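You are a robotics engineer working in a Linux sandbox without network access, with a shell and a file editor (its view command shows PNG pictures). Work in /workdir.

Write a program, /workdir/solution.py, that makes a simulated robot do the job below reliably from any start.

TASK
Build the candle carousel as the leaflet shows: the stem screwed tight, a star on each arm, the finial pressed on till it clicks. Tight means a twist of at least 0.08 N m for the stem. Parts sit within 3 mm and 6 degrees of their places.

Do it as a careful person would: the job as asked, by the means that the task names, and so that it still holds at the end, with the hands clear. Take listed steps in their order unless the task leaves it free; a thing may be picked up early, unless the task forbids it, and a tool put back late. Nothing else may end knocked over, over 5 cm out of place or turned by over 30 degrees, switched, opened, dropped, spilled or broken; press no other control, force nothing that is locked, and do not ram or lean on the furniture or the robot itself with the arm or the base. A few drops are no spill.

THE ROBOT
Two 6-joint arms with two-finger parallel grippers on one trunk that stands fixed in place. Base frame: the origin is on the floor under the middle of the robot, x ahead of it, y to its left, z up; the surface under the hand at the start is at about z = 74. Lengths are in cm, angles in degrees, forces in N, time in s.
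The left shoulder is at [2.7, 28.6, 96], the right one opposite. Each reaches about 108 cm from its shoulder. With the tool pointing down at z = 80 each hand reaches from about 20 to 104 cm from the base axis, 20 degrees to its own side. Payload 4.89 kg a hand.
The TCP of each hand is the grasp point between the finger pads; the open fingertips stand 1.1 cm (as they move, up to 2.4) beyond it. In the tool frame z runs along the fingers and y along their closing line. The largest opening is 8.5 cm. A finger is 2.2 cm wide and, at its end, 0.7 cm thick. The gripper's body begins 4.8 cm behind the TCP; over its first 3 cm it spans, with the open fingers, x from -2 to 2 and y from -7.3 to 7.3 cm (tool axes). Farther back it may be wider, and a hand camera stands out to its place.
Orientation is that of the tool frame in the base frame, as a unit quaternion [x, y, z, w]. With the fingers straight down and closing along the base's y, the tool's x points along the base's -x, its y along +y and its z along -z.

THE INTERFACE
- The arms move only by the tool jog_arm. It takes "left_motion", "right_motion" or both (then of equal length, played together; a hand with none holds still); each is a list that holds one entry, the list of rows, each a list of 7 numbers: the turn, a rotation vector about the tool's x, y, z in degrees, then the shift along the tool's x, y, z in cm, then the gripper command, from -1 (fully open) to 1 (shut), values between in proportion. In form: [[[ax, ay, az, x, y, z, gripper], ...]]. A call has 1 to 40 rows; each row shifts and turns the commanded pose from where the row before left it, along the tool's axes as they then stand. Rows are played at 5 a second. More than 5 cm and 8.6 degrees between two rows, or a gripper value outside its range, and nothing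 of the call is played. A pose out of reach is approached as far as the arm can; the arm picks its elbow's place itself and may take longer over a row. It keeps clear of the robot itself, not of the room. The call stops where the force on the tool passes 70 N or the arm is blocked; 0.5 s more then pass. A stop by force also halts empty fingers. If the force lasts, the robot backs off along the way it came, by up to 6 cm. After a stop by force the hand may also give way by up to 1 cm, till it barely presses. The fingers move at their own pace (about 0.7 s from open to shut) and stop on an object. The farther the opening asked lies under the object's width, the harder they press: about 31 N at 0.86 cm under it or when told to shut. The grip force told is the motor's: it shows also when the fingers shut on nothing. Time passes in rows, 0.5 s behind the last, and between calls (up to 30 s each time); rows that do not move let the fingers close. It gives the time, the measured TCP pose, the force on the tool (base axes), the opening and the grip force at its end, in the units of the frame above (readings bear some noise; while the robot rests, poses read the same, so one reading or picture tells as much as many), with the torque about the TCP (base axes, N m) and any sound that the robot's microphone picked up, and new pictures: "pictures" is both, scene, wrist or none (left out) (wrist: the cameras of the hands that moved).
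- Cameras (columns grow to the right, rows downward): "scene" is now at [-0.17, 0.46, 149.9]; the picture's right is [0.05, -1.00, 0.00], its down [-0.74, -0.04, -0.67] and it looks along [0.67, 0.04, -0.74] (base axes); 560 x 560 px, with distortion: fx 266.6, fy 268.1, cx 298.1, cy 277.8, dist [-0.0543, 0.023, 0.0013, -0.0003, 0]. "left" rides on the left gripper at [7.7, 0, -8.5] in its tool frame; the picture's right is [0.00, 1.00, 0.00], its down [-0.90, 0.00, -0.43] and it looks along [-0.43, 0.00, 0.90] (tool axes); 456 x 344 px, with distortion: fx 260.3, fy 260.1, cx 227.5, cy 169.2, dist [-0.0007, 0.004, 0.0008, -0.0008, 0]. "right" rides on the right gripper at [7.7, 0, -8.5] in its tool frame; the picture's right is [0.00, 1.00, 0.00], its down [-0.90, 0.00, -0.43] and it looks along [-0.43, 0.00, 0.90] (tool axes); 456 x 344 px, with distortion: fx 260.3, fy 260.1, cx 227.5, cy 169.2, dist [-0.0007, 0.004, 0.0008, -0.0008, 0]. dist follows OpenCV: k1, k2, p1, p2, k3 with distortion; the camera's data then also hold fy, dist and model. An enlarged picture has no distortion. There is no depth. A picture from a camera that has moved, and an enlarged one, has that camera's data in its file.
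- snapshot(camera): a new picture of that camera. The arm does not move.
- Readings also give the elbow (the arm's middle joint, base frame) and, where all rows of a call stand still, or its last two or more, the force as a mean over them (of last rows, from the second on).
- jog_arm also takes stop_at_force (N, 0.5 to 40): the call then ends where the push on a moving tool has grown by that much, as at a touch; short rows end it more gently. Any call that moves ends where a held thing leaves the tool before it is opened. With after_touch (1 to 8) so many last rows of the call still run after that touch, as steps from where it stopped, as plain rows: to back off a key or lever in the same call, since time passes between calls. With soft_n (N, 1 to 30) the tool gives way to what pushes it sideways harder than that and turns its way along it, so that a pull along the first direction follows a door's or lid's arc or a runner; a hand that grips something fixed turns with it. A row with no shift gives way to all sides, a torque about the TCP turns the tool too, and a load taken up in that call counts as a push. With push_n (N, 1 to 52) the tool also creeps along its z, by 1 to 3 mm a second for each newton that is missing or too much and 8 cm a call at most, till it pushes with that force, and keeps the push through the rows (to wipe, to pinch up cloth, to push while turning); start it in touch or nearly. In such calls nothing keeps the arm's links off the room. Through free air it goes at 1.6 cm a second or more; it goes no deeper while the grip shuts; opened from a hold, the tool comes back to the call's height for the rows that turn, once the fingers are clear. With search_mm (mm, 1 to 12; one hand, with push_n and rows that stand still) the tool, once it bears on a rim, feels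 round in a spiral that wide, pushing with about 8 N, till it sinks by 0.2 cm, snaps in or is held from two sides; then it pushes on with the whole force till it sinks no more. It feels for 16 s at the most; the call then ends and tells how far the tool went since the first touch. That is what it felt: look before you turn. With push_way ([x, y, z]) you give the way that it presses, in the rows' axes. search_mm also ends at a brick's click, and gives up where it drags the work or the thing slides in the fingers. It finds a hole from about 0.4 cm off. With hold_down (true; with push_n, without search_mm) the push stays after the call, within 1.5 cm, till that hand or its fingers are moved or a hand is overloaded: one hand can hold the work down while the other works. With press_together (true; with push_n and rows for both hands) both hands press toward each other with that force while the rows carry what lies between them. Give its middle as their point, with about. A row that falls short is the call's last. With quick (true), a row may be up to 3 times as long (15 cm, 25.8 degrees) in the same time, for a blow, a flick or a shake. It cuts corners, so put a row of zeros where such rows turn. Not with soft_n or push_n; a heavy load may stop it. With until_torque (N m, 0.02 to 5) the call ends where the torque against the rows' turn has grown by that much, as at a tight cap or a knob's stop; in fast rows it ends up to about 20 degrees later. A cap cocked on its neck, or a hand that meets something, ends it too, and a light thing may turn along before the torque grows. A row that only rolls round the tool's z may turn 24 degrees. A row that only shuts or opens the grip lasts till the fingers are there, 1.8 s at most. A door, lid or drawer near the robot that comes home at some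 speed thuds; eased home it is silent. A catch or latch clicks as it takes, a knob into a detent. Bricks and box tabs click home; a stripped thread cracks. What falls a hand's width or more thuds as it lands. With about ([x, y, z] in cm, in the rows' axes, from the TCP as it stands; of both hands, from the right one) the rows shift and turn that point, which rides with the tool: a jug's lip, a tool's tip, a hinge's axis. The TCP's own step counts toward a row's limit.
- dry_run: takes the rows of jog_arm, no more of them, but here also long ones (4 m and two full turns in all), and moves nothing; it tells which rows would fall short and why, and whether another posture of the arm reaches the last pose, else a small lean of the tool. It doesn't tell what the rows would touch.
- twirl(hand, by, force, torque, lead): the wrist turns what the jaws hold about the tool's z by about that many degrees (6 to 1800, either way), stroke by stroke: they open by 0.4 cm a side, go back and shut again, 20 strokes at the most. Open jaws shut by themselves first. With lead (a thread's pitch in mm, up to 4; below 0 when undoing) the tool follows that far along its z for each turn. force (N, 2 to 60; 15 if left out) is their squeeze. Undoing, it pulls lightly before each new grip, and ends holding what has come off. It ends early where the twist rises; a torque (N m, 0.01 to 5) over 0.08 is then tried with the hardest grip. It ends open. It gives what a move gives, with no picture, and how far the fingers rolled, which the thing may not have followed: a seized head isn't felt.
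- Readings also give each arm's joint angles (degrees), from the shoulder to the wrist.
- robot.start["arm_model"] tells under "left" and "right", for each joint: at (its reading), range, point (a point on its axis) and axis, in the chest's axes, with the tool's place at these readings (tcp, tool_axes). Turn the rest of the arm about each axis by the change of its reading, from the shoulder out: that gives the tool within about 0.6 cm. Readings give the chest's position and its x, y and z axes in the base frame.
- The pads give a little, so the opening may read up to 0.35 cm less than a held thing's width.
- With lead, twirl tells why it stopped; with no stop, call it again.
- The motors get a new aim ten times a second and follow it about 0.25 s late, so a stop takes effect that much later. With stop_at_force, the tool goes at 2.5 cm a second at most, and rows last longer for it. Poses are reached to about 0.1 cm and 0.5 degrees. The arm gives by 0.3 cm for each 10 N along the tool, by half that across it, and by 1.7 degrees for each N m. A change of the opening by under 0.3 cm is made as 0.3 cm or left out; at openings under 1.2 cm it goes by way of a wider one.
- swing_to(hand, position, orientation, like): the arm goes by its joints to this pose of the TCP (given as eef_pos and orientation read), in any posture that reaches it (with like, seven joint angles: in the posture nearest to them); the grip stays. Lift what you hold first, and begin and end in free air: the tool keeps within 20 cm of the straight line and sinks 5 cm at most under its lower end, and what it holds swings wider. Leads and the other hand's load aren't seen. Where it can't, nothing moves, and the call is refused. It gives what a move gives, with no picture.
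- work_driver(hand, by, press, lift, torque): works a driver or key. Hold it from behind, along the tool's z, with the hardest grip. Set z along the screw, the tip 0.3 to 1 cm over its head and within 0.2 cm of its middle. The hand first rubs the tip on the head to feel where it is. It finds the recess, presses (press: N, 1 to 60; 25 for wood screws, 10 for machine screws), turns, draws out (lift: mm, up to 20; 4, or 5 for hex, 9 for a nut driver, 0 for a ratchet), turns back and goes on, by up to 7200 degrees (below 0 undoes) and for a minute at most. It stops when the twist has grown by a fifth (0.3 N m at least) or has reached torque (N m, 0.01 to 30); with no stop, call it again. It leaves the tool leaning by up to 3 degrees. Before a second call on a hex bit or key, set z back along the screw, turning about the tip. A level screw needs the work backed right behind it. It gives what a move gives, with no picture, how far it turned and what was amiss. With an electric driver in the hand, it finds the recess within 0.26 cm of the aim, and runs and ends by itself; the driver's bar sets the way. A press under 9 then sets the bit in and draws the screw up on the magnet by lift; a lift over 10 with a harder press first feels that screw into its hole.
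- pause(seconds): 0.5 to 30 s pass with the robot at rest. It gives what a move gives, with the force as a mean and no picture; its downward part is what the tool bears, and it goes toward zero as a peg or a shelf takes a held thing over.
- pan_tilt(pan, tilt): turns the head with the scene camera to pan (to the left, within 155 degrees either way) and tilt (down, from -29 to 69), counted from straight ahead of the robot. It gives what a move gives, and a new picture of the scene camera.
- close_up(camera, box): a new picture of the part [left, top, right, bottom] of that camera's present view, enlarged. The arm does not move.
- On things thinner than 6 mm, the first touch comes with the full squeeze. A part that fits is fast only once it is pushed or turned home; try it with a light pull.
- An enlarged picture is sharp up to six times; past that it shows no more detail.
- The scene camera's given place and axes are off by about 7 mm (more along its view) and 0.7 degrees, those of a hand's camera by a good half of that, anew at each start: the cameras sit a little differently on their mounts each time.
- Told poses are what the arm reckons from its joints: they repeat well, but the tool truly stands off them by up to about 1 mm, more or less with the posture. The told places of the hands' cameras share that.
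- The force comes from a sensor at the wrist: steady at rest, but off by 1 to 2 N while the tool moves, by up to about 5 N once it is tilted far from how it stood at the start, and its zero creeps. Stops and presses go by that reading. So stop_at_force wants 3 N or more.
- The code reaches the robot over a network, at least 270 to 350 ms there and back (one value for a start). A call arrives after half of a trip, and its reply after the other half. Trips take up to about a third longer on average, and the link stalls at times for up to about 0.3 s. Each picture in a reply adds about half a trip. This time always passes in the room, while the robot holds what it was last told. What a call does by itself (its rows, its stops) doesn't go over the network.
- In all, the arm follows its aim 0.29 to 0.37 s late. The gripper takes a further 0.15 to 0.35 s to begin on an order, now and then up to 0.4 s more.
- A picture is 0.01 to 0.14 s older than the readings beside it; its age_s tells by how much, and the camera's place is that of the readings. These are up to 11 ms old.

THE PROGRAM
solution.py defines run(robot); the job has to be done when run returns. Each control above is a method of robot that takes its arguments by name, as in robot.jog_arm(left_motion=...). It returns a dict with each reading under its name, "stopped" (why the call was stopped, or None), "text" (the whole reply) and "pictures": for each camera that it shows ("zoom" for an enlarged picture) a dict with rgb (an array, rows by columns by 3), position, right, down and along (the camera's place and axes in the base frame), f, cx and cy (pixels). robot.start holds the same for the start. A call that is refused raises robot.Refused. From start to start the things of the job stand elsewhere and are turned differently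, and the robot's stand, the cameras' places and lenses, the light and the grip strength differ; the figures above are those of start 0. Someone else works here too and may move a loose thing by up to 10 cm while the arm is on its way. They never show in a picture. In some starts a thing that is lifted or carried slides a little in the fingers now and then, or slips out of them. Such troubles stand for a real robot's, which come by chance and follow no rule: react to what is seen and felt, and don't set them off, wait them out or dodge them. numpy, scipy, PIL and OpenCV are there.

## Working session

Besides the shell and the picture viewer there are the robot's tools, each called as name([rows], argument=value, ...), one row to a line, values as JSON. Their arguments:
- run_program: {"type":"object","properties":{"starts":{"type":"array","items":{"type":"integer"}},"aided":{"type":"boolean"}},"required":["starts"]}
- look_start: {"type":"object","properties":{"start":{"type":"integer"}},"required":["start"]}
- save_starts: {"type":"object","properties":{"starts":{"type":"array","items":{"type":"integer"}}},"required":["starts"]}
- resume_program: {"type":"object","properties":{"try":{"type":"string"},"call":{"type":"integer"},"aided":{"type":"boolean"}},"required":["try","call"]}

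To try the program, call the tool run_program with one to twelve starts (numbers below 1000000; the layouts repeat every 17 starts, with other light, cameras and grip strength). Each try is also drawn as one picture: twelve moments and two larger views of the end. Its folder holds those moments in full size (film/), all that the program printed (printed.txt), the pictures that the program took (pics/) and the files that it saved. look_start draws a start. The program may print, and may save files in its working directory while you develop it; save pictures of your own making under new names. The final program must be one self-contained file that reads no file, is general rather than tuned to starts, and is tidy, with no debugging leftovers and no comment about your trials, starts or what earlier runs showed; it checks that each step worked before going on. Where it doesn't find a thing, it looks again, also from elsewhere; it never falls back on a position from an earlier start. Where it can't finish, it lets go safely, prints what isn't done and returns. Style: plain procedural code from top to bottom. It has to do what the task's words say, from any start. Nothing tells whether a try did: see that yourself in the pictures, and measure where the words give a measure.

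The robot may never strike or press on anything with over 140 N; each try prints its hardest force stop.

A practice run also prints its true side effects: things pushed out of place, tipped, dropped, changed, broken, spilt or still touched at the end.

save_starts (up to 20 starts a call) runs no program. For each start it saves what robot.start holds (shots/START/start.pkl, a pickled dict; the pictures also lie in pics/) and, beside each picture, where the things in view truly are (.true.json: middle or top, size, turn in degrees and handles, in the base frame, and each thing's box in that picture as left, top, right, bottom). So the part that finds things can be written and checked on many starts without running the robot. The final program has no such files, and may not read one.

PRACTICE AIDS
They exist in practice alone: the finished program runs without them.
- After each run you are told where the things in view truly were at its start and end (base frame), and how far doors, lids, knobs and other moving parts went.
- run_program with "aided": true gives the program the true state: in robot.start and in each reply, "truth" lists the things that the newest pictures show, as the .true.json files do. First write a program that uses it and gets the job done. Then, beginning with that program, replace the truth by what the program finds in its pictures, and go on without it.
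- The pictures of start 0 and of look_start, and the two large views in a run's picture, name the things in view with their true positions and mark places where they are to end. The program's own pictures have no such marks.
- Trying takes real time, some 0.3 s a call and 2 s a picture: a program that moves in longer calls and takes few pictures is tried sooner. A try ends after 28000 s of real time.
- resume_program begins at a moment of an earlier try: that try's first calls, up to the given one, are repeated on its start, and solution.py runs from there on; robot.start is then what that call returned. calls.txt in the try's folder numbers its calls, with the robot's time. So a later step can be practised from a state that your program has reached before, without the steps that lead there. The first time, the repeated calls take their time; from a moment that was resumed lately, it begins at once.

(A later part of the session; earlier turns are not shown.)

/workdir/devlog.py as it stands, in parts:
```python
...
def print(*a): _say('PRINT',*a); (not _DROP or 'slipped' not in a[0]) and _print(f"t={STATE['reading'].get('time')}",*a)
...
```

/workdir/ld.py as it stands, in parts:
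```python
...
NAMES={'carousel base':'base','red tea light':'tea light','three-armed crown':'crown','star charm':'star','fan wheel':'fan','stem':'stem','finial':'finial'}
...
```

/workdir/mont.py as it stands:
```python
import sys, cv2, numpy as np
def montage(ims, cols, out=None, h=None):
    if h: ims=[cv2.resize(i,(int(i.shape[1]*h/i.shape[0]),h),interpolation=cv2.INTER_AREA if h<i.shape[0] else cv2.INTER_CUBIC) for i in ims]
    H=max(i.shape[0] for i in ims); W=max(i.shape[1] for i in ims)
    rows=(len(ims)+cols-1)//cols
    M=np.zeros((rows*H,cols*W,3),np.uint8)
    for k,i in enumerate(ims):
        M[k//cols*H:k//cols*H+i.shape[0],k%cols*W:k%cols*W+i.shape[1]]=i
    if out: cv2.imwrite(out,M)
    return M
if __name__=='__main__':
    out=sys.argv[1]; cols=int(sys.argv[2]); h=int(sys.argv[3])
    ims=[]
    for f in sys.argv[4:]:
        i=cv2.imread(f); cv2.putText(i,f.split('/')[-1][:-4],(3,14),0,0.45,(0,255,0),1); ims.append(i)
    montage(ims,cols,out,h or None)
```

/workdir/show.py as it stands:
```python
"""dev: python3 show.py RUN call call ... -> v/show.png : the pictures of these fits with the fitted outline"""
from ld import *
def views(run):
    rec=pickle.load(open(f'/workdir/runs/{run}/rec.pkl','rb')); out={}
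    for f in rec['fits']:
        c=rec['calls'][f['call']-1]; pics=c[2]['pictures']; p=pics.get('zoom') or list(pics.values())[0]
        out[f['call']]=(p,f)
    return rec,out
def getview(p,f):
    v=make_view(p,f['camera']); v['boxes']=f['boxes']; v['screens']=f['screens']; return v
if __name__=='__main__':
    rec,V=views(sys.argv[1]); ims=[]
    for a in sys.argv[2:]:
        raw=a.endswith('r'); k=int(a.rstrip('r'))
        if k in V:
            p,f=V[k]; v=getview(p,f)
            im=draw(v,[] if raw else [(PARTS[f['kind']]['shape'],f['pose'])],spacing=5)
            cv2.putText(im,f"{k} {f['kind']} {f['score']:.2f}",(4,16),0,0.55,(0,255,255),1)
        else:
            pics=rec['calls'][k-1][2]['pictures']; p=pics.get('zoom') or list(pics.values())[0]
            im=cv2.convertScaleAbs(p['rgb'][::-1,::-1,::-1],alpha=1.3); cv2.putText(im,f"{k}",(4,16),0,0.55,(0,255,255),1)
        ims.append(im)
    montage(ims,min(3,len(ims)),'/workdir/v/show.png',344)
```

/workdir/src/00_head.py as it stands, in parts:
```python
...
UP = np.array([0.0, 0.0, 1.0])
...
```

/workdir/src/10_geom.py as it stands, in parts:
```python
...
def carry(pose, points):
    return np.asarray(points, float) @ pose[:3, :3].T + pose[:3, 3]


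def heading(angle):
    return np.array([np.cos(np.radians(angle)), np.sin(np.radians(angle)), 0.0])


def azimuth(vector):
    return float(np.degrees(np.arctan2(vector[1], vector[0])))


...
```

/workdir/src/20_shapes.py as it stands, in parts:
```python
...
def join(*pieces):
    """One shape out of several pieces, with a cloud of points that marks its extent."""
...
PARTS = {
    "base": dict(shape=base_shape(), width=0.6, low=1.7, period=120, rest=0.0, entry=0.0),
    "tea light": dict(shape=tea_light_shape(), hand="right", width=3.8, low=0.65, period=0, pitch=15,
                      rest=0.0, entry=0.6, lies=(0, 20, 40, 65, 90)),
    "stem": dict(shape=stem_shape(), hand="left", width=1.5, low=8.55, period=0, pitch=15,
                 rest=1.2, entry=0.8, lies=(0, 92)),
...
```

run_program(starts=[19,20,21,22,23,24,26,28,30,31,32,33], aided=true)

```text
start 19: the program ran to its end; ended at 720 s after 305 calls; force stops 0; side effects: none; picture: runs/019_start19/film.png
truly, at the start (base frame, cm): carousel base middle [87.7, -7.7, 75.3], turned -76.0 degrees; red tea light middle [73.9, -14.0, 74.7], turned -162.0 degrees; red tea light middle [76.3, -24.8, 74.7], turned 169.0 degrees; red tea light middle [83.9, -35.4, 74.7], turned 169.0 degrees; three-armed crown middle [92.4, 24.7, 76.1], turned -102.0 degrees; star charm middle [94.1, -24.4, 78.9], turned -169.0 degrees; star charm middle [95.4, -31.3, 78.9], turned -169.0 degrees; star charm middle [96.7, -38.2, 78.9], turned -169.0 degrees; fan wheel middle [96.3, 36.2, 76.4], turned -102.0 degrees; stem middle [91.9, 14.6, 82.7], turned 168.0 degrees; finial middle [76.0, -42.6, 75.3], turned 159.0 degrees; peg board middle [94.1, 25.4, 75.4], turned -102.0 degrees; star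 stand middle [95.6, -31.3, 77.6], turned -79.0 degrees
truly, at the end (base frame, cm): carousel base middle [71.1, -0.9, 75.3], turned -76.0 degrees; red tea light middle [68.0, 2.3, 75.6], turned -178.0 degrees; red tea light middle [75.3, 0.1, 75.6], turned -162.0 degrees; red tea light middle [69.9, -5.1, 75.6], turned -162.0 degrees; three-armed crown middle [69.5, -1.3, 86.5], turned -76.0 degrees; star charm middle [75.6, -5.6, 84.7], turned -44.0 degrees; star charm middle [64.7, -2.4, 84.7], turned -167.0 degrees; star charm middle [72.9, 5.4, 84.7], turned 72.0 degrees; fan wheel middle [71.1, -1.0, 88.6], turned -121.0 degrees; stem middle [71.1, -0.9, 83.2], turned 169.0 degrees; finial middle [71.1, -0.9, 91.2], turned -157.0 degrees; peg board middle [94.1, 25.4, 75.4], turned -102.0 degrees; star stand middle [95.5, -31.2, 77.6], turned -80.0 degrees
t=714.4 The carousel is built.
real 1234s

start 20: the program ran to its end; ended at 719 s after 313 calls; force stops 0; side effects: none; picture: runs/019_start20/film.png
truly, at the start (base frame, cm): carousel base middle [85.6, -3.9, 75.3], turned -65.0 degrees; red tea light middle [75.9, -19.1, 74.7], turned 153.0 degrees; red tea light middle [76.1, -26.0, 74.7], turned 165.0 degrees; red tea light middle [75.8, -37.3, 74.7], turned -145.0 degrees; three-armed crown middle [89.3, 24.1, 76.1], turned -64.0 degrees; star charm middle [94.9, -27.4, 78.9], turned 167.0 degrees; star charm middle [93.4, -34.3, 78.9], turned 167.0 degrees; star charm middle [91.8, -41.1, 78.9], turned 167.0 degrees; fan wheel middle [85.5, 35.6, 76.4], turned -64.0 degrees; stem middle [95.1, 15.8, 82.7], turned -154.0 degrees; finial middle [71.4, -31.1, 75.3], turned -178.0 degrees
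truly, at the end (base frame, cm): carousel base middle [71.2, -2.0, 75.3], turned -65.0 degrees; red tea light middle [75.2, -0.1, 75.6], turned 148.0 degrees; red tea light middle [67.5, 0.6, 75.6], turned 174.0 degrees; red tea light middle [70.7, -6.4, 75.6], turned -105.0 degrees; three-armed crown middle [69.7, -2.7, 86.5], turned -65.0 degrees; star charm middle [76.5, -5.8, 84.7], turned -38.0 degrees; star charm middle [65.2, -4.7, 84.7], turned -155.0 degrees; star charm middle [71.8, 4.6, 84.7], turned 84.0 degrees; fan wheel middle [71.2, -2.0, 88.6], turned -95.0 degrees; stem middle [71.2, -2.0, 83.2], turned -157.0 degrees; finial middle [71.2, -2.0, 91.2], turned -153.0 degrees; peg board middle [90.3, 25.7, 75.4], turned -64.0 degrees; star stand middle [93.6, -34.3, 77.6], turned -103.0 degrees
t=713.3 The carousel is built.
real 1246s

start 21: the program ran to its end; ended at 712 s after 297 calls; force stops 0; side effects: none; picture: runs/019_start21/film.png
truly, at the start (base frame, cm): carousel base middle [88.6, -3.5, 75.3], turned -77.0 degrees; red tea light middle [71.6, -14.9, 74.7], turned -145.0 degrees; red tea light middle [80.8, -27.4, 74.7], turned -163.0 degrees; red tea light middle [71.5, -32.4, 74.7], turned 154.0 degrees; three-armed crown middle [82.1, 21.2, 76.1], turned -100.0 degrees; star charm middle [95.3, -22.2, 78.9], turned 177.0 degrees; star charm middle [94.9, -29.2, 78.9], turned 177.0 degrees; star charm middle [94.5, -36.2, 78.9], turned 177.0 degrees; fan wheel middle [85.7, 32.8, 76.4], turned -100.0 degrees; stem middle [82.0, 11.1, 82.7], turned 170.0 degrees; finial middle [87.3, -45.9, 75.3], turned 148.0 degrees; peg board middle [83.9, 22.0, 75.4], turned -100.0 degrees; star stand middle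 [95.1, -29.2, 77.6], turned -93.0 degrees
truly, at the end (base frame, cm): carousel base middle [71.2, -2.1, 75.3], turned -77.0 degrees; red tea light middle [75.5, -1.1, 75.6], turned -132.0 degrees; red tea light middle [68.3, 1.2, 75.6], turned -165.0 degrees; red tea light middle [70.0, -6.3, 75.6], turned -178.0 degrees; three-armed crown middle [69.7, -2.4, 86.5], turned -77.0 degrees; star charm middle [75.7, -6.9, 84.7], turned -47.0 degrees; star charm middle [64.8, -3.5, 84.7], turned -168.0 degrees; star charm middle [73.2, 4.3, 84.7], turned 73.0 degrees; fan wheel middle [71.3, -2.1, 88.6], turned -137.0 degrees; stem middle [71.2, -2.1, 83.2], turned 168.0 degrees; finial middle [71.2, -2.1, 91.2], turned -168.0 degrees; peg board middle [83.9, 22.0, 75.4], turned -100.0 degrees; star stand middle [95.1, -29.2, 77.6], turned -93.0 degrees
t=706.0 The carousel is built.
real 1203s

start 22: the program ran to its end; ended at 792 s after 343 calls; force stops 0; side effects: none; picture: runs/019_start22/film.png
truly, at the start (base frame, cm): carousel base middle [88.8, -4.9, 75.3], turned -83.0 degrees; red tea light middle [72.6, -10.2, 74.7], turned 165.0 degrees; red tea light middle [73.0, -23.8, 74.7], turned 178.0 degrees; red tea light middle [81.1, -31.6, 74.7], turned -180.0 degrees; three-armed crown middle [75.7, 20.8, 76.1], turned -96.0 degrees; star charm middle [91.3, -23.2, 78.9], turned -178.0 degrees; star charm middle [91.5, -30.2, 78.9], turned -178.0 degrees; star charm middle [91.8, -37.2, 78.9], turned -178.0 degrees; fan wheel middle [78.5, 32.5, 76.4], turned -96.0 degrees; stem middle [76.2, 10.7, 82.7], turned 174.0 degrees; finial middle [78.6, -44.1, 75.3], turned 157.0 degrees; peg board middle [77.4, 21.6, 75.4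], turned -96.0 degrees; star stand middle [91.7, -30.2, 77.6], turned -88.0 degrees
truly, at the end (base frame, cm): carousel base middle [71.2, -2.0, 75.3], turned -83.0 degrees; red tea light middle [75.5, -1.5, 75.6], turned 141.0 degrees; red tea light middle [68.6, 1.4, 75.6], turned 169.0 degrees; red tea light middle [69.4, -6.0, 75.6], turned -158.0 degrees; three-armed crown middle [69.6, -2.2, 86.5], turned -84.0 degrees; star charm middle [75.0, -7.3, 84.7], turned -53.0 degrees; star charm middle [64.7, -2.7, 84.7], turned -176.0 degrees; star charm middle [73.8, 4.0, 84.7], turned 65.0 degrees; fan wheel middle [71.1, -2.0, 88.6], turned -129.0 degrees; stem middle [71.2, -2.0, 83.2], turned 166.0 degrees; finial middle [71.2, -2.0, 91.2], turned -167.0 degrees; peg board middle [77.4, 21.6, 75.4], turned -96.0 degrees; star stand middle [91.7, -30.2, 77.6], turned -88.0 degrees
t=786.7 The carousel is built.
real 1375s

start 23: the program ran to its end; ended at 749 s after 314 calls; force stops 0; side effects: none; picture: runs/019_start23/film.png
truly, at the start (base frame, cm): carousel base middle [87.1, -4.4, 75.3], turned -65.0 degrees; red tea light middle [81.9, -18.1, 74.7], turned -161.0 degrees; red tea light middle [77.0, -24.5, 74.7], turned -174.0 degrees; red tea light middle [84.0, -24.6, 74.7], turned -158.0 degrees; three-armed crown middle [82.8, 19.8, 76.1], turned -96.0 degrees; star charm middle [93.9, -28.6, 78.9], turned -175.0 degrees; star charm middle [94.5, -35.6, 78.9], turned -175.0 degrees; star charm middle [95.1, -42.6, 78.9], turned -175.0 degrees; fan wheel middle [85.7, 31.5, 76.4], turned -96.0 degrees; stem middle [83.3, 9.7, 82.7], turned 174.0 degrees; finial middle [77.1, -29.3, 75.3], turned 168.0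 degrees; peg board middle [84.5, 20.6, 75.4], turned -96.0 degrees
truly, at the end (base frame, cm): carousel base middle [71.2, -2.0, 75.3], turned -65.0 degrees; red tea light middle [70.8, -6.4, 75.6], turned -136.0 degrees; red tea light middle [67.6, 0.5, 75.6], turned 135.0 degrees; red tea light middle [75.3, -0.1, 75.6], turned -130.0 degrees; three-armed crown middle [69.7, -2.6, 86.5], turned -66.0 degrees; star charm middle [76.5, -5.8, 84.7], turned -35.0 degrees; star charm middle [65.1, -4.6, 84.7], turned -156.0 degrees; star charm middle [71.9, 4.6, 84.7], turned 84.0 degrees; fan wheel middle [71.2, -2.0, 88.6], turned -127.0 degrees; stem middle [71.2, -2.0, 83.2], turned 171.0 degrees; finial middle [71.2, -2.0, 91.2], turned -167.0 degrees; peg board middle [84.5, 20.6, 75.4], turned -96.0 degrees; star stand middle [94.7, -35.6, 77.6], turned -85.0 degrees
t=743.6 The carousel is built.
real 1303s

start 24: the program ran to its end; ended at 787 s after 319 calls; force stops 0; side effects: none; picture: runs/019_start24/film.png
truly, at the start (base frame, cm): carousel base middle [88.9, -5.7, 75.3], turned -114.0 degrees; red tea light middle [75.5, -13.9, 74.7], turned -155.0 degrees; red tea light middle [83.3, -27.4, 74.7], turned -168.0 degrees; red tea light middle [74.5, -35.3, 74.7], turned 165.0 degrees; three-armed crown middle [90.4, 23.1, 76.1], turned -66.0 degrees; star charm middle [93.9, -21.4, 78.9], turned -179.0 degrees; star charm middle [94.0, -28.4, 78.9], turned -179.0 degrees; star charm middle [94.2, -35.4, 78.9], turned -179.0 degrees; fan wheel middle [87.1, 34.7, 76.4], turned -66.0 degrees; stem middle [95.9, 14.6, 82.7], turned -156.0 degrees; finial middle [88.7, -42.3, 75.3], turned 153.0 degrees; peg board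 middle [91.5, 24.6, 75.4], turned -66.0 degrees
truly, at the end (base frame, cm): carousel base middle [71.3, -2.0, 75.3], turned -114.0 degrees; red tea light middle [75.3, -3.9, 75.6], turned -150.0 degrees; red tea light middle [70.8, 2.4, 75.6], turned -118.0 degrees; red tea light middle [67.7, -4.6, 75.6], turned -174.0 degrees; three-armed crown middle [69.8, -1.4, 86.5], turned -114.0 degrees; star charm middle [72.0, -8.5, 84.7], turned -84.0 degrees; star charm middle [65.3, 0.7, 84.7], turned 155.0 degrees; star charm middle [76.6, 1.9, 84.7], turned 35.0 degrees; fan wheel middle [71.3, -2.0, 88.6], turned -98.0 degrees; stem middle [71.3, -2.0, 83.2], turned -165.0 degrees; finial middle [71.3, -2.0, 91.2], turned 174.0 degrees; peg board middle [91.5, 24.6, 75.4], turned -66.0 degrees; star stand middle [94.2, -28.4, 77.6], turned -89.0 degrees
t=781.5 The carousel is built.
real 1354s

start 26: the program ran to its end; ended at 746 s after 301 calls; force stops 0; side effects: none; picture: runs/019_start26/film.png
truly, at the start (base frame, cm): carousel base middle [89.3, -8.0, 75.3], turned -90.0 degrees; red tea light middle [74.0, -16.4, 74.7], turned -153.0 degrees; red tea light middle [83.7, -27.5, 74.7], turned 150.0 degrees; red tea light middle [75.0, -27.5, 74.7], turned -150.0 degrees; three-armed crown middle [89.7, 19.4, 76.1], turned -66.0 degrees; star charm middle [94.9, -21.6, 78.9], turned 178.0 degrees; star charm middle [94.7, -28.6, 78.9], turned 178.0 degrees; star charm middle [94.5, -35.6, 78.9], turned 178.0 degrees; fan wheel middle [86.3, 31.0, 76.4], turned -66.0 degrees; stem middle [95.3, 11.0, 82.7], turned -156.0 degrees; finial middle [80.8, -44.6, 75.3], turned -179.0 degrees; star stand middle [94.9, -28.6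, 77.6], turned -92.0 degrees
truly, at the end (base frame, cm): carousel base middle [71.2, -1.9, 75.3], turned -90.0 degrees; red tea light middle [75.6, -2.0, 75.6], turned -153.0 degrees; red tea light middle [69.0, 1.9, 75.6], turned 136.0 degrees; red tea light middle [69.1, -5.8, 75.6], turned -137.0 degrees; three-armed crown middle [69.6, -1.9, 86.5], turned -90.0 degrees; star charm middle [74.5, -7.6, 84.7], turned -60.0 degrees; star charm middle [64.6, -1.9, 84.7], turned 179.0 degrees; star charm middle [74.5, 3.8, 84.7], turned 59.0 degrees; fan wheel middle [71.3, -2.0, 88.6], turned -104.0 degrees; stem middle [71.2, -1.9, 83.2], turned -171.0 degrees; finial middle [71.2, -1.9, 91.2], turned -147.0 degrees; peg board middle [90.8, 21.0, 75.4], turned -66.0 degrees; star stand middle [94.9, -28.6, 77.6], turned -92.0 degrees
t=336.2 Setback: the crown slipped out of the fingers.
t=375.9 Setback: the crown slipped out of the fingers.
t=740.3 The carousel is built.
real 1262s

start 28: the program ran to its end; ended at 926 s after 365 calls; force stops 0; side effects: none; picture: runs/019_start28/film.png
truly, at the start (base frame, cm): carousel base middle [85.5, -5.9, 75.3], turned -57.0 degrees; red tea light middle [79.8, -21.2, 74.7], turned 169.0 degrees; red tea light middle [77.2, -28.8, 74.7], turned 170.0 degrees; red tea light middle [85.3, -39.5, 74.7], turned -172.0 degrees; three-armed crown middle [88.5, 19.3, 76.1], turned -101.0 degrees; star charm middle [93.4, -24.4, 78.9], turned -178.0 degrees; star charm middle [93.6, -31.4, 78.9], turned -178.0 degrees; star charm middle [93.9, -38.4, 78.9], turned -178.0 degrees; fan wheel middle [92.4, 30.8, 76.4], turned -101.0 degrees; stem middle [88.1, 9.2, 82.7], turned 169.0 degrees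; finial middle [79.4, -40.6, 75.3], turned 169.0 degrees
truly, at the end (base frame, cm): carousel base middle [71.3, -2.0, 75.3], turned -59.0 degrees; red tea light middle [71.4, -6.4, 75.6], turned -55.0 degrees; red tea light middle [75.1, 0.3, 75.6], turned 66.0 degrees; red tea light middle [67.5, 0.2, 75.6], turned -138.0 degrees; three-armed crown middle [71.3, -0.4, 86.5], turned 179.0 degrees; star charm middle [77.0, -5.3, 84.7], turned -30.0 degrees; star charm middle [65.6, -5.1, 84.7], turned -150.0 degrees; star charm middle [71.4, 4.6, 84.7], turned 90.0 degrees; fan wheel middle [71.4, -2.0, 88.6], turned -137.0 degrees; stem middle [71.3, -2.0, 83.2], turned 154.0 degrees; finial middle [71.3, -2.0, 91.2], turned -160.0 degrees; peg board middle [90.3, 20.0, 75.4], turned -101.0 degrees; star stand middle [93.8, -31.4, 77.6], turned -88.0 degrees
t=31.0 Setback: the base was not where the fingers came down.
t=475.2 Setback: the star slipped out of the fingers.
t=532.7 Setback: the star slipped out of the fingers.
t=919.8 The carousel is built.
real 1551s

start 30: the program ran to its end; ended at 761 s after 292 calls; force stops 0; side effects: none; picture: runs/019_start30/film.png
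truly, at the start (base frame, cm): carousel base middle [86.5, -4.1, 75.3], turned -69.0 degrees; red tea light middle [71.8, -10.0, 74.7], turned -161.0 degrees; red tea light middle [78.2, -27.3, 74.7], turned 143.0 degrees; red tea light middle [82.1, -35.6, 74.7], turned 158.0 degrees; three-armed crown middle [89.2, 24.1, 76.1], turned -101.0 degrees; star charm middle [94.1, -26.3, 78.9], turned -175.0 degrees; star charm middle [94.8, -33.2, 78.9], turned -175.0 degrees; star charm middle [95.4, -40.2, 78.9], turned -175.0 degrees; fan wheel middle [93.1, 35.5, 76.4], turned -101.0 degrees; stem middle [88.8, 14.0, 82.7], turned 169.0 degrees; finial middle [84.9, -45.5, 75.3], turned 152.0 degrees; peg board middle [91.0, 24.7, 75.4], turned -101.0 degrees
truly, at the end (base frame, cm): carousel base middle [72.2, 0.8, 75.3], turned -73.0 degrees; red tea light middle [76.4, 2.1, 75.6], turned 153.0 degrees; red tea light middle [71.2, -3.5, 75.6], turned 175.0 degrees; red tea light middle [68.9, 3.9, 75.6], turned 145.0 degrees; three-armed crown middle [70.6, 0.4, 86.5], turned -74.0 degrees; star charm middle [76.9, -3.7, 84.7], turned -44.0 degrees; star charm middle [65.8, -1.0, 84.7], turned -163.0 degrees; star charm middle [73.7, 7.2, 84.7], turned 75.0 degrees; fan wheel middle [72.2, 0.8, 88.6], turned -134.0 degrees; stem middle [72.2, 0.8, 83.2], turned 157.0 degrees; finial middle [72.2, 0.8, 91.2], turned -174.0 degrees; peg board middle [91.0, 24.7, 75.4], turned -101.0 degrees; star stand middle [94.9, -33.2, 77.6], turned -85.0 degrees
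t=755.2 The carousel is built.
real 1289s

start 31: the program ran to its end; ended at 713 s after 285 calls; force stops 0; side effects: none; picture: runs/019_start31/film.png
truly, at the start (base frame, cm): carousel base middle [89.6, -7.6, 75.3], turned -100.0 degrees; red tea light middle [76.2, -20.1, 74.7], turned 174.0 degrees; red tea light middle [86.8, -25.5, 74.7], turned 166.0 degrees; red tea light middle [88.4, -32.3, 74.7], turned 164.0 degrees; three-armed crown middle [76.8, 23.3, 76.1], turned -113.0 degrees; star charm middle [97.1, -27.9, 78.9], turned 177.0 degrees; star charm middle [96.7, -34.9, 78.9], turned 177.0 degrees; star charm middle [96.3, -41.9, 78.9], turned 177.0 degrees; fan wheel middle [83.0, 33.7, 76.4], turned -113.0 degrees; stem middle [74.3, 13.5, 82.7], turned 157.0 degrees; finial middle [74.6, -36.9, 75.3], turned -153.0 degrees; peg board middle [78.6, 23.6, 75.4], turned -113.0 degrees
truly, at the end (base frame, cm): carousel base middle [71.0, -2.0, 75.3], turned -117.0 degrees; red tea light middle [74.9, -4.0, 75.6], turned -168.0 degrees; red tea light middle [70.8, 2.4, 75.6], turned -145.0 degrees; red tea light middle [67.3, -4.4, 75.6], turned -178.0 degrees; three-armed crown middle [69.6, -1.2, 86.5], turned -119.0 degrees; star charm middle [71.2, -8.5, 84.7], turned -87.0 degrees; star charm middle [65.3, 1.2, 84.7], turned 151.0 degrees; star charm middle [76.7, 1.5, 84.7], turned 29.0 degrees; fan wheel middle [71.0, -1.9, 88.6], turned -149.0 degrees; stem middle [71.0, -2.0, 83.2], turned 145.0 degrees; finial middle [71.0, -2.0, 91.2], turned -135.0 degrees; peg board middle [78.6, 23.6, 75.4], turned -113.0 degrees; star stand middle [96.9, -34.9, 77.6], turned -93.0 degrees
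t=27.9 Setback: the base was not where the fingers came down.
t=707.4 The carousel is built.
real 1209s

start 32: the program ran to its end; ended at 737 s after 299 calls; force stops 0; side effects: none; picture: runs/019_start32/film.png
truly, at the start (base frame, cm): carousel base middle [86.7, -7.3, 75.3], turned -73.0 degrees; red tea light middle [76.5, -20.2, 74.7], turned -170.0 degrees; red tea light middle [80.1, -28.0, 74.7], turned 171.0 degrees; red tea light middle [72.5, -33.7, 74.7], turned 157.0 degrees; three-armed crown middle [82.7, 18.8, 76.1], turned -103.0 degrees; star charm middle [92.3, -24.0, 78.9], turned 180.0 degrees; star charm middle [92.3, -31.0, 78.9], turned 180.0 degrees; star charm middle [92.3, -38.0, 78.9], turned 180.0 degrees; fan wheel middle [87.0, 30.2, 76.4], turned -103.0 degrees; stem middle [82.0, 8.7, 82.7], turned 167.0 degrees; finial middle [88.2, -46.0, 75.3], turned -157.0 degrees; peg board middle [84.5, 19.5, 75.4], turned -103.0 degrees
truly, at the end (base frame, cm): carousel base middle [71.2, -2.0, 75.3], turned -74.0 degrees; red tea light middle [68.1, 1.1, 75.6], turned -169.0 degrees; red tea light middle [75.5, -0.8, 75.6], turned -174.0 degrees; red tea light middle [70.1, -6.3, 75.6], turned -173.0 degrees; three-armed crown middle [69.7, -2.4, 86.5], turned -75.0 degrees; star charm middle [75.8, -6.6, 84.7], turned -44.0 degrees; star charm middle [64.9, -3.7, 84.7], turned -166.0 degrees; star charm middle [72.9, 4.4, 84.7], turned 76.0 degrees; fan wheel middle [71.2, -2.0, 88.6], turned -134.0 degrees; stem middle [71.2, -2.0, 83.2], turned 153.0 degrees; finial middle [71.2, -2.0, 91.2], turned -156.0 degrees; peg board middle [84.5, 19.5, 75.4], turned -103.0 degrees; star stand middle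 [92.5, -31.0, 77.6], turned -90.0 degrees
t=731.5 The carousel is built.
real 1231s

start 33: the program ran to its end; ended at 877 s after 390 calls; force stops 0; side effects: none; picture: runs/019_start33/film.png
truly, at the start (base frame, cm): carousel base middle [91.0, -9.3, 75.3], turned -92.0 degrees; red tea light middle [75.4, -11.8, 74.7], turned -145.0 degrees; red tea light middle [80.5, -27.6, 74.7], turned 171.0 degrees; red tea light middle [83.9, -21.3, 74.7], turned 163.0 degrees; three-armed crown middle [83.6, 22.4, 76.1], turned -119.0 degrees; star charm middle [98.4, -24.3, 78.9], turned 167.0 degrees; star charm middle [96.7, -31.1, 78.9], turned 167.0 degrees; star charm middle [95.1, -37.9, 78.9], turned 167.0 degrees; fan wheel middle [90.8, 32.1, 76.4], turned -119.0 degrees; stem middle [80.2, 12.9, 82.7], turned 151.0 degrees; finial middle [97.8, -45.8, 75.3], turned -160.0 degrees; peg board middle [85.5, 22.5, 75.4], turned -119.0 degrees
truly, at the end (base frame, cm): carousel base middle [71.3, -1.2, 75.3], turned -92.0 degrees; red tea light middle [69.3, 2.7, 75.6], turned -87.0 degrees; red tea light middle [75.7, -1.3, 75.6], turned -161.0 degrees; red tea light middle [69.0, -4.9, 75.6], turned -169.0 degrees; three-armed crown middle [69.7, -1.1, 86.5], turned -92.0 degrees; star charm middle [74.4, -7.0, 84.7], turned -63.0 degrees; star charm middle [64.8, -0.9, 84.7], turned 178.0 degrees; star charm middle [74.8, 4.4, 84.7], turned 57.0 degrees; fan wheel middle [71.4, -1.1, 88.6], turned -136.0 degrees; stem middle [71.3, -1.2, 83.2], turned 150.0 degrees; finial middle [71.3, -1.2, 91.2], turned -96.0 degrees; peg board middle [85.5, 22.5, 75.4], turned -119.0 degrees; star stand middle [96.9, -31.2, 77.6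], turned -103.0 degrees
t=29.2 Setback: the base was not where the fingers came down.
t=492.7 Setback: the crown would not go on.
t=871.0 The carousel is built.
real 1508s
```

```bash
cd /workdir; ls runs/019_start33; cat runs/019_start33/printed.txt | head; grep -n "crown" runs/019_start33/log.txt | sed -n 1,3p | cut -c1-100; awk -F'[[|]' '$2+0>=165 && $2+0<=275' runs/019_start33/log.txt | grep -v "sight base\|home_in" | sed 's/stopped in row \([0-9]*\).*/stop \1/; s/|[0-9.]*\] */] /' | cut -c1-150 | head -70
```

```text
calls.txt
film
film.png
log.txt
pics
printed.txt
rec.pkl
solution.py
t=29.2 Setback: the base was not where the fingers came down.
t=492.7 Setback: the crown would not go on.
t=871.0 The carousel is built.
real 1508s
102:[133|325.8] choose_grasp crown att (-6 -15 1 5) lean 15
103:[135|331.4]    sight crown 0.53 (85.01 21.59 75.06) yaw 30.9 tilt 0.0 d (0.21 -0.01 -0.14) (0.0 
104:[135|331.4] is_seated crown False d (13.75 22.76 -10.45) tilt 0.0 dyaw -26.8
[165] measure_load crown 0.57 (71.09 -1.21 94.23) yaw 54.8 tilt 0.8 d (-0.15 -0.01 0.07) (0.6 0.6 -3.1) 1.7s
[171] jog_arm l (71.22 -1.23 90.07) F (-1.5 -0.4 -0.2) gap 1.56 stop 19
[172] measure_load crown 0.55 (71.42 -1.20 86.93) yaw 58.4 tilt 0.9 d (0.03 0.02 -0.00) (-0.6 -1.0 -0.1) 1.7s
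[172] is_seated crown False d (0.17 0.04 1.41) tilt 0.9 dyaw 0.3
[177] measure_load crown 0.58 (71.26 -1.24 94.06) yaw 58.4 tilt 0.6 d (-0.03 -0.01 -0.00) (0.4 0.7 -0.1) 1.7s
[183] jog_arm l (71.05 -1.42 93.71) F (-0.8 -0.4 1.4) gap 1.56 stop 8
[184] measure_load crown 0.58 (71.23 -1.42 90.56) yaw 57.7 tilt 0.3 d (0.02 0.01 -0.01) (-0.3 -0.3 -0.1) 1.3s
[184] is_seated crown False d (-0.01 -0.20 5.06) tilt 0.3 dyaw -0.5
[189] measure_load crown 0.58 (71.18 -1.25 94.12) yaw 58.3 tilt 1.0 d (-0.03 -0.01 0.01) (0.6 0.6 0.0) 1.9s
[194] jog_arm l (71.12 -1.18 93.56) F (0.1 -1.1 1.2) gap 1.56 stop 8
[195] measure_load crown 0.59 (71.31 -1.15 90.41) yaw 58.1 tilt 0.4 d (0.03 0.01 -0.01) (-0.5 -0.5 -0.2) 2.3s
[195] is_seated crown False d (0.04 0.07 4.90) tilt 0.4 dyaw -0.2
[200] measure_load crown 0.59 (71.27 -1.29 94.18) yaw 57.9 tilt 0.4 d (-0.03 -0.01 0.01) (0.3 0.4 -0.1) 1.3s
[206] jog_arm l (70.87 -1.29 93.72) F (-0.4 -0.5 1.6) gap 1.56 stop 7
[207] measure_load crown 0.58 (71.06 -1.27 90.57) yaw 58.3 tilt 0.4 d (0.03 0.01 -0.02) (-0.4 -0.5 -0.1) 2.8s
[207] is_seated crown False d (-0.21 -0.05 5.07) tilt 0.4 dyaw 0.1
[212] measure_load crown 0.59 (71.22 -1.17 94.17) yaw 57.8 tilt 1.0 d (-0.03 -0.01 0.01) (0.5 0.6 -0.1) 1.8s
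[218] jog_arm l (71.46 -1.19 93.71) F (-0.6 -0.4 1.5) gap 1.56 stop 8
[219] measure_load crown 0.58 (71.66 -1.17 90.57) yaw 58.1 tilt 0.7 d (0.02 0.01 -0.00) (-0.3 -0.4 -0.1) 2.0s
[219] is_seated crown False d (0.40 0.04 5.05) tilt 0.7 dyaw -0.1
[220] PRINT Setback: the crown would not go on.
[224] measure_load crown 0.59 (71.23 -1.26 94.12) yaw 58.2 tilt 1.0 d (-0.02 -0.01 0.01) (0.4 0.5 -0.0) 1.1s
[230] jog_arm l (71.09 -1.26 88.63) F (-0.3 -0.1 0.9) gap 1.56 stop 28
[231] measure_load crown 0.52 (71.31 -1.22 85.49) yaw 57.9 tilt 1.0 d (0.04 0.02 -0.01) (-0.4 -0.8 -0.2) 1.1s
[231] is_seated crown True d (0.03 -0.01 -0.02) tilt 1.0 dyaw -0.2
[232] set_fingers 2.6 -> 2.56 F(-0.6 -0.5 1.1)
[234] sight crown 0.50 (71.21 -1.23 85.52) yaw 58.1 tilt 0.4 d (-0.06 -0.02 0.01) (0.4 0.0 -0.1) 1.5s
[234] is_seated crown True d (-0.06 -0.02 0.01) tilt 0.4 dyaw -0.1
[238] survey sta(95.1 -38.0) sta(96.8 -31.2) sta(98.5 -24.4) bas(71.2 -1.2) fan(90.4 32.0) fin(98.0 -46.0)
[238] choose_grasp star att (-6 -15 1 2) lean 15
[240] sight star 0.56 (95.28 -37.97 80.24) yaw 166.1 tilt 0.1 d (0.17 0.02 -0.06) (0.0 0.1 0.1) 0.9s
[240] is_seated star False d (20.68 -42.17 -5.60) tilt 0.1 dyaw 108.0
[240] choose_grasp star att (-7 -15 3 13) lean 15
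[240] choose_hand right
[243] sight star 0.60 (95.26 -37.95 80.25) yaw 166.4 tilt 0.1 d (-0.02 0.02 0.01) (-0.0 0.0 0.3) 0.4s
[244] set_fingers 0.0 -> 1.16 F(-0.5 -0.2 0.0)
[251] sight crown 0.54 (71.21 -1.23 85.46) yaw 58.0 tilt 0.3 d (-0.00 -0.00 -0.06) (-0.4 0.3 -0.1) 0.8s
[252] measure_load star 0.53 (71.58 4.82 92.38) yaw 56.1 tilt 1.9 d (-0.01 -0.02 0.03) (-0.6 1.6 -2.2) 1.2s
[252] measure_load star 0.53 (71.58 4.81 92.37) yaw 56.1 tilt 1.9 d (-0.01 -0.02 0.02) (-0.5 1.6 -2.2) 0.9s
[259] jog_arm r (74.70 4.55 88.43) F (0.1 -0.1 1.8) gap 1.16 stop 19
[260] measure_load star 0.53 (74.64 4.31 85.69) yaw 57.7 tilt 0.2 d (0.00 0.03 0.03) (-0.1 0.1 -0.1) 1.2s
[260] measure_load star 0.52 (74.64 4.28 85.67) yaw 57.7 tilt 0.3 d (-0.00 0.00 0.01) (-0.0 -0.1 -0.1) 1.8s
[260] is_seated star True d (0.03 0.08 -0.17) tilt 0.3 dyaw -0.3
[261] set_fingers 2.2 -> 2.17 F(0.1 0.0 0.9)
[263] sight crown 0.56 (71.17 -1.25 85.53) yaw 58.1 tilt 3.7 d (-0.04 -0.02 0.07) (0.3 3.4 0.1) 1.7s
[264] sight star 0.64 (74.64 4.33 85.78) yaw 57.6 tilt 3.8 d (0.04 0.08 -0.06) (-0.1 3.8 -0.1) 1.6s
[264] is_seated star True d (0.04 0.08 -0.06) tilt 3.8 dyaw -0.5
[264] choose_grasp star att (-1 -15 -1 -3) lean 15
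[266] sight star 0.55 (96.91 -31.18 80.26) yaw 166.1 tilt 0.1 d (0.11 0.02 -0.04) (-0.0 0.1 0.1) 0.6s
[266] is_seated star False d (32.08 -30.23 -5.59) tilt 0.1 dyaw -11.9
[266] choose_grasp star att (-2 -15 2 8) lean 15
[266] choose_hand right
[269] sight star 0.61 (96.90 -31.15 80.24) yaw 166.6 tilt 0.2 d (-0.01 0.03 -0.02) (-0.0 0.1 0.5) 0.7s
[270] set_fingers 0.0 -> 1.16 F(-0.3 -0.4 0.0)
[274] sight crown 0.47 (71.30 -1.20 85.57) yaw 58.2 tilt 3.4 d (0.13 0.05 0.04) (-0.1 -0.3 0.1) 1.1s
[275] measure_load star 0.56 (66.38 -5.12 92.08) yaw 174.6 tilt 1.9 d (0.06 0.02 -0.34) (-0.2 2.1 -3.1) 2.3s
[275] measure_load star 0.56 (66.36 -5.12 92.09) yaw 174.6 tilt 2.0 d (0.05 0.02 -0.33) (-0.2 2.1 -3.1) 1.0s
```

```bash
cd /workdir && awk -F'[[|]' '$2+0>=140 && $2+0<=176' runs/019_start33/log.txt | sed 's/stopped in row \([0-9]*\).*/stop \1/; s/|[0-9.]*\] */] /' | cut -c1-150; python3 - <<'E'
from ld import *
rec=pickle.load(open('runs/019_start33/rec.pkl','rb'))
for k in list(range(142,172))+list(range(224,231)):
    c,a,r=rec['calls'][k]
    if c=='jog_arm': print(k+1,len(a['left_motion'][0]),a.get('stop_at_force'),r['left_eef_pos'],np.round(r['left_orientation'],4),r['left_wrist_force'])
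E
```

```text
[143] sight base 0.47 (71.23 -1.17 73.93) yaw -1.7 tilt 0.0 d (-0.04 0.01 0.03) (0.0 -0.0 0.6) 1.6s
[145] measure_load crown 0.61 (71.14 -1.05 94.19) yaw 52.6 tilt 0.7 d (0.00 -0.00 -0.03) (-0.8 -0.1 -4.9) 1.6s
[150] home_in miss (0.063 -0.037 0.070)
[151] jog_arm l (71.06 -1.24 92.92) F (0.0 -1.0 -0.2) gap 1.6 stop 10
[152] measure_load crown 0.59 (71.30 -1.22 89.77) yaw 58.2 tilt 0.4 d (0.02 0.00 -0.01) (-0.1 -0.3 -0.0) 1.5s
[152] is_seated crown False d (0.04 -0.03 4.24) tilt 0.4 dyaw -0.1
[155] sight base 0.47 (71.24 -1.17 73.91) yaw -1.8 tilt 0.1 d (0.01 0.01 -0.03) (0.0 -0.0 -0.1) 1.0s
[157] measure_load crown 0.62 (71.22 -1.21 94.15) yaw 58.1 tilt 0.4 d (-0.01 -0.00 0.00) (0.2 0.2 -0.1) 1.8s
[158] home_in miss (0.000 0.012 -0.062)
[159] jog_arm l (70.95 -1.24 93.71) F (-0.4 -0.4 1.3) gap 1.6 stop 7
[160] measure_load crown 0.59 (71.25 -1.21 90.50) yaw 57.9 tilt 0.5 d (0.10 0.01 -0.07) (-0.3 -0.5 -0.2) 1.6s
[160] is_seated crown False d (-0.01 -0.02 5.00) tilt 0.5 dyaw -0.3
[163] sight base 0.47 (71.22 -1.24 73.92) yaw -1.8 tilt 0.1 d (-0.03 -0.07 0.01) (-0.0 -0.0 -0.0) 0.7s
[165] measure_load crown 0.57 (71.09 -1.21 94.23) yaw 54.8 tilt 0.8 d (-0.15 -0.01 0.07) (0.6 0.6 -3.1) 1.7s
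[170] home_in miss (-0.044 -0.016 -0.057)
[171] jog_arm l (71.22 -1.23 90.07) F (-1.5 -0.4 -0.2) gap 1.56 stop 19
[172] measure_load crown 0.55 (71.42 -1.20 86.93) yaw 58.4 tilt 0.9 d (0.03 0.02 -0.00) (-0.6 -1.0 -0.1) 1.7s
[172] is_seated crown False d (0.17 0.04 1.41) tilt 0.9 dyaw 0.3
[175] sight base 0.46 (71.21 -1.24 73.90) yaw -1.8 tilt 0.1 d (-0.01 -0.01 -0.02) (0.0 -0.0 0.0) 0.8s
146 8 5 [71.06, -1.19, 94.16] [-0.03  0.99  0.01  0.13] [-0.6, -0.5, 0.2]
147 2 None [71.06, -1.19, 94.18] [-0.03  0.99  0.01  0.13] [-0.1, -0.4, 0.3]
148 2 None [70.99, -1.28, 94.14] [-0.03  0.99  0.01  0.13] [-0.5, -0.5, -0.3]
149 2 None [71.08, -1.19, 94.11] [-0.03  0.99  0.01  0.13] [-0.6, -0.6, 0.2]
150 2 None [70.97, -1.17, 94.1] [-0.03  0.99  0.01  0.13] [-0.5, -0.4, -0.2]
151 29 4 [71.06, -1.24, 92.92] [-0.03  0.99  0.01  0.13] [0.0, -1.0, -0.2]
153 9 None [70.99, -1.23, 99.99] [-0.03  0.99  0.01  0.13] [-0.7, -0.3, -0.7]
154 5 None [71.02, -1.23, 97.29] [-0.03  0.99  0.01  0.12] [-0.5, -0.5, 0.6]
158 8 5 [70.93, -1.23, 94.21] [-0.03  0.99  0.01  0.12] [-0.3, -0.6, -0.1]
159 29 4 [70.95, -1.24, 93.71] [-0.03  0.99  0.01  0.12] [-0.4, -0.4, 1.3]
161 9 None [70.98, -1.19, 100.78] [-0.03  0.99  0.01  0.12] [-0.4, -0.3, -0.6]
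162 6 None [70.95, -1.19, 97.37] [-0.03  0.99  0.    0.12] [-0.3, -0.3, 0.0]
166 8 5 [71.18, -1.21, 94.18] [-0.06  0.99  0.01  0.12] [-0.6, -0.2, 0.1]
167 2 None [71.18, -1.21, 94.19] [-0.06  0.99  0.01  0.12] [-0.4, -0.2, 0.1]
168 2 None [71.26, -1.32, 94.16] [-0.06  0.99  0.01  0.12] [-0.6, 0.0, 0.2]
169 2 None [71.17, -1.2, 94.16] [-0.06  0.99  0.01  0.12] [-0.1, -0.5, -0.1]
170 2 None [71.26, -1.22, 94.21] [-0.06  0.99  0.01  0.12] [-0.3, -0.5, 0.1]
171 29 4 [71.22, -1.23, 90.07] [-0.06  0.99  0.01  0.12] [-1.5, -0.4, -0.2]
225 8 5 [71.03, -1.21, 94.12] [-0.06  0.99  0.01  0.12] [-0.1, -0.7, 0.3]
226 2 None [71.14, -1.23, 94.21] [-0.06  0.99  0.01  0.13] [-0.1, -0.7, 0.0]
227 2 None [71.14, -1.23, 94.2] [-0.06  0.99  0.01  0.13] [-0.2, -0.8, 0.3]
228 2 None [71.03, -1.19, 94.09] [-0.06  0.99  0.01  0.12] [-0.1, -0.6, -0.1]
229 2 None [71.14, -1.29, 94.17] [-0.06  0.99  0.01  0.13] [-0.4, -0.1, 0.1]
230 29 4 [71.09, -1.26, 88.63] [-0.06  0.99  0.01  0.13] [-0.3, -0.1, 0.9]
```

```bash
cd /workdir && cat > t_put.py <<'E'
import re,glob,sys,numpy as np
D={}
for f in sum([sorted(glob.glob(f'/workdir/runs/{r}_start*/log.txt')) for r in sys.argv[1:]],[]):
    L=open(f).read().split('\n'); seq=[]; kind=None; miss=None
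    for i,(a,l) in enumerate(zip(L,L[1:])):
        q=re.search(r'home_in miss \((\S+) (\S+)',l)
        if q: miss=np.hypot(*map(float,q.groups()))
        m=re.search(r'is_seated (tea light|\w+) (True|False) d \((\S+) (\S+) (\S+)\) tilt (\S+)',l)
        if not m or 'measure_load' not in a: continue
        x,y,z,t=map(float,m.groups()[2:]); kind=m.group(1)
        seq.append(f"z{z:.2f}/xy{np.hypot(x,y):.2f}/m{miss:.2f}")
        if m.group(2)=='True': D.setdefault(kind,[]).append((f.split('/')[-2]+l.split('|')[0],seq)); seq=[]
for k,v in D.items():
    print(k,len(v),'first try',sum(len(s)==1 for _,s in v))
    for n,s in v:
        if len(s)>1: print('   ',n,' '.join(s[:9]))
E
python3 t_put.py 015 016 017 018 019
```

```text
tea light 118 first try 116
    018_start2[136 z0.29/xy0.10/m0.07 z0.41/xy0.07/m0.02 z0.59/xy0.16/m0.09 z0.25/xy0.10/m0.04
    018_start4[147 z0.65/xy0.28/m0.04 z0.20/xy0.02/m0.01
stem 36 first try 36
crown 36 first try 30
    015_start4[169 z5.03/xy0.13/m0.10 z5.02/xy0.06/m0.08 z4.99/xy0.08/m0.09 z-0.07/xy0.02/m0.01
    019_start19[162 z1.13/xy0.03/m0.02 z5.02/xy0.17/m0.03 z-0.01/xy0.09/m0.06
    019_start22[202 z1.65/xy0.01/m0.03 z4.89/xy0.04/m0.04 z4.97/xy0.10/m0.02 z5.07/xy0.20/m0.08 z-0.03/xy0.04/m0.11
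    019_start24[164 z4.02/xy0.08/m0.10 z5.08/xy0.11/m0.02 z0.06/xy0.04/m0.02
    019_start32[161 z0.90/xy0.00/m0.02 z4.98/xy0.09/m0.01 z0.00/xy0.08/m0.08
    019_start33[231 z4.24/xy0.05/m0.07 z5.00/xy0.02/m0.01 z1.41/xy0.17/m0.05 z5.06/xy0.20/m0.09 z4.90/xy0.08/m0.02 z5.07/xy0.22/m0.02 z5.05/xy0.40/m0.11 z-0.02/xy0.03/m0.08
star 80 first try 77
    018_start0[323 z0.97/xy0.04/m0.04 z-0.09/xy0.13/m0.03
    018_start10[277 z0.84/xy0.07/m0.07 z-0.05/xy0.16/m0.04
    018_start10[348 z0.99/xy0.06/m0.01 z0.06/xy0.12/m0.01
fan 24 first try 24
finial 24 first try 11
    015_start12[241 z0.70/xy0.05/m0.08 z0.01/xy0.05/m0.02
    016_start11[308 z0.64/xy0.04/m0.07 z0.61/xy0.13/m0.08 z-0.05/xy0.16/m0.05
    016_start9[284 z0.64/xy0.08/m0.05 z0.61/xy0.09/m0.05 z-0.03/xy0.16/m0.03
    018_start0[507 z0.64/xy0.06/m0.06 z0.08/xy0.13/m0.03
    018_start12[492 z0.77/xy0.04/m0.00 z0.79/xy0.13/m0.01 z0.08/xy0.11/m0.02
    018_start4[758 z0.38/xy0.09/m0.07 z-0.14/xy0.13/m0.03
    019_start20[301 z0.53/xy0.04/m0.06 z0.63/xy0.13/m0.02 z-0.08/xy0.12/m0.06
    019_start21[285 z0.49/xy0.01/m0.08 z0.64/xy0.11/m0.03 z-0.05/xy0.12/m0.00
    019_start23[302 z0.44/xy0.08/m0.07 z0.66/xy0.13/m0.05 z-0.04/xy0.11/m0.01
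    019_start24[307 z0.63/xy0.09/m0.10 z0.63/xy0.11/m0.01 z-0.04/xy0.16/m0.03
    019_start28[353 z0.67/xy0.02/m0.03 z0.67/xy0.20/m0.07 z0.01/xy0.17/m0.06
    019_start30[280 z0.48/xy0.06/m0.03 z0.64/xy0.12/m0.03 z-0.04/xy0.12/m0.02
    019_start33[378 z0.50/xy0.07/m0.02 z0.63/xy0.20/m0.04 z-0.06/xy0.11/m0.02
```

```bash
cd /workdir && cat t_truth.py; cat > t_fb.py <<'E'
from ld import *
import glob
kind=sys.argv[1]; name={v:k for k,v in NAMES.items()}[kind]
for d in sorted(glob.glob(f'runs/{sys.argv[2]}_start*')):
    rec=pickle.load(open(d+'/rec.pkl','rb')); out=[]
    for f in rec['fits']:
        if f['kind']!=kind or f['by'] not in('measure_load','sight'): continue
        r=rec['calls'][f['call']-1][2]
        T=[t for t in r.get('truth',[]) if t['name']==name]
        if not T: continue
        tl=f['boxes'][0][0]; P=PARTS[kind]['shape']['points']; c=carry(f['pose'],(0,0,(P[:,2].min()+P[:,2].max())/2))
        t=min(T,key=lambda t:norm(c-t['centre'])); e=c-t['centre']
        fw=heading(azimuth(tl[:3,1])-90)
        out.append(f"{f['by'][0]}{e@fw:+.2f}/{e@np.cross(UP,fw):+.2f}/{e[2]:+.2f}")
    print(d[-7:],' '.join(out[:7]))
E
python3 t_fb.py finial 019; python3 - <<'E'
import pickle
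rec=pickle.load(open('/workdir/runs/019_start20/rec.pkl','rb'))
print([t for t in rec['calls'][299][2].get('truth',[])][:2])
E
```

```text
from show import *
for run in sys.argv[2:]:
    rec,V=views(run)
    for k,(p,f) in V.items():
        if sys.argv[1] not in (f['kind'],f['by'],'all'): continue
        tr=rec['calls'][k-1][2].get('truth') or []
        c=[(t,true_pose(t)[1]) for t in tr if NAMES.get(t['name'])==f['kind']]
        if not c: print(k,f['kind'],'no truth'); continue
        t,T=min(c,key=lambda q:norm(q[1][:3,3]-f['pose'][:3,3]))
        per=PARTS[f['kind']]['period'] or 1e-6
        print(k,f['by'][:8],f['kind'],f"{f['score']:.2f}",'fit-true',f['pose'][:3,3]-T[:3,3],f"{wrap(yaw_of(f['pose'])-yaw_of(T),per):.1f}",'guess-true',f['guess'][:3,3]-T[:3,3],f"{wrap(yaw_of(f['guess'])-yaw_of(T),per):.1f}",t.get('size'),{a:b for a,b in t.items() if a not in('name','centre','size','yaw','box','foot_top_z','boxes')})
start19 s+0.10/+0.03/-0.07 s+0.15/+0.01/-0.06 m+0.08/-0.01/+0.05 m+0.20/-0.01/-0.05 m-0.01/-0.01/+0.08 m+0.10/-0.01/-0.02 s-0.05/-0.01/+0.12
start20 s+0.17/-0.03/-0.06 s+0.21/-0.01/-0.04 m+0.10/+0.05/+0.07 m+0.25/+0.06/-0.06 m+0.08/+0.08/+0.08 m+0.20/+0.09/-0.03 m+0.11/+0.02/+0.03
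start21 s-0.01/+0.01/-0.16 s+0.09/+0.01/-0.16 m+0.06/+0.14/-0.01 m+0.15/+0.14/-0.08 m+0.02/+0.07/-0.11 m+0.10/+0.07/-0.17 m+0.06/+0.03/+0.00
start22 s+0.12/-0.07/-0.13 s+0.18/-0.05/-0.13 m+0.13/+0.02/-0.03 m+0.14/+0.02/-0.04 m+0.15/-0.04/-0.06 m+0.17/-0.04/-0.08 s-0.02/-0.06/+0.12
start23 s-0.00/+0.02/-0.09 s+0.09/+0.01/-0.11 m+0.05/+0.03/+0.02 m+0.16/+0.04/-0.08 m+0.08/-0.07/-0.00 m+0.16/-0.07/-0.08 m+0.05/-0.03/+0.01
start24 s+0.12/-0.03/-0.07 s+0.21/-0.05/-0.06 m+0.09/-0.03/+0.06 m+0.18/-0.03/-0.01 m+0.01/+0.02/+0.04 m+0.12/+0.01/-0.06 m+0.05/+0.00/+0.00
start26 s+0.01/-0.05/-0.20 s+0.02/-0.03/-0.09 m+0.15/-0.01/-0.15 m+0.16/-0.00/-0.16 m+0.02/-0.06/-0.04 m+0.08/-0.06/-0.07 s-0.07/-0.04/+0.02
start28 s+0.08/+0.00/-0.10 s+0.10/-0.01/-0.08 m+0.02/+0.02/-0.04 m+0.12/+0.02/-0.12 m+0.05/-0.03/+0.01 m+0.14/-0.03/-0.06 m+0.00/+0.01/+0.07
start30 s+0.10/+0.02/-0.14 s+0.18/+0.04/-0.13 m+0.00/+0.04/-0.03 m+0.12/+0.05/-0.14 m+0.01/-0.06/-0.05 m+0.15/-0.05/-0.17 m+0.10/-0.00/+0.01
start31 s+0.19/+0.03/-0.06 s+0.22/+0.02/-0.07 m+0.09/+0.03/+0.08 m+0.22/+0.03/-0.04 m+0.08/+0.05/+0.08 m+0.22/+0.06/-0.04 s-0.03/-0.00/+0.23
start32 s+0.11/-0.03/-0.10 s+0.16/-0.01/-0.06 m+0.10/-0.02/+0.02 m+0.19/-0.02/-0.06 m+0.12/-0.03/-0.01 m+0.16/-0.03/-0.05 s+0.06/-0.02/-0.07
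start33 s+0.07/+0.03/-0.12 s+0.17/+0.05/-0.14 m+0.04/+0.00/-0.01 m+0.14/+0.00/-0.10 m+0.12/-0.01/-0.08 m+0.21/-0.01/-0.16 m+0.12/+0.03/-0.01
[{'name': 'carousel base', 'centre': [71.2, -2.0, 75.3], 'size': [14.2, 14.2, 2.7], 'yaw': -65.0, 'tilt': 0, 'foot_top_z': [74.0, 76.7]}, {'name': 'red tea light', 'centre': [75.2, -0.1, 75.6], 'size': [3.8, 3.8, 1.5], 'yaw': 148.0, 'tilt': 0, 'foot_top_z': [74.9, 76.4]}]
```

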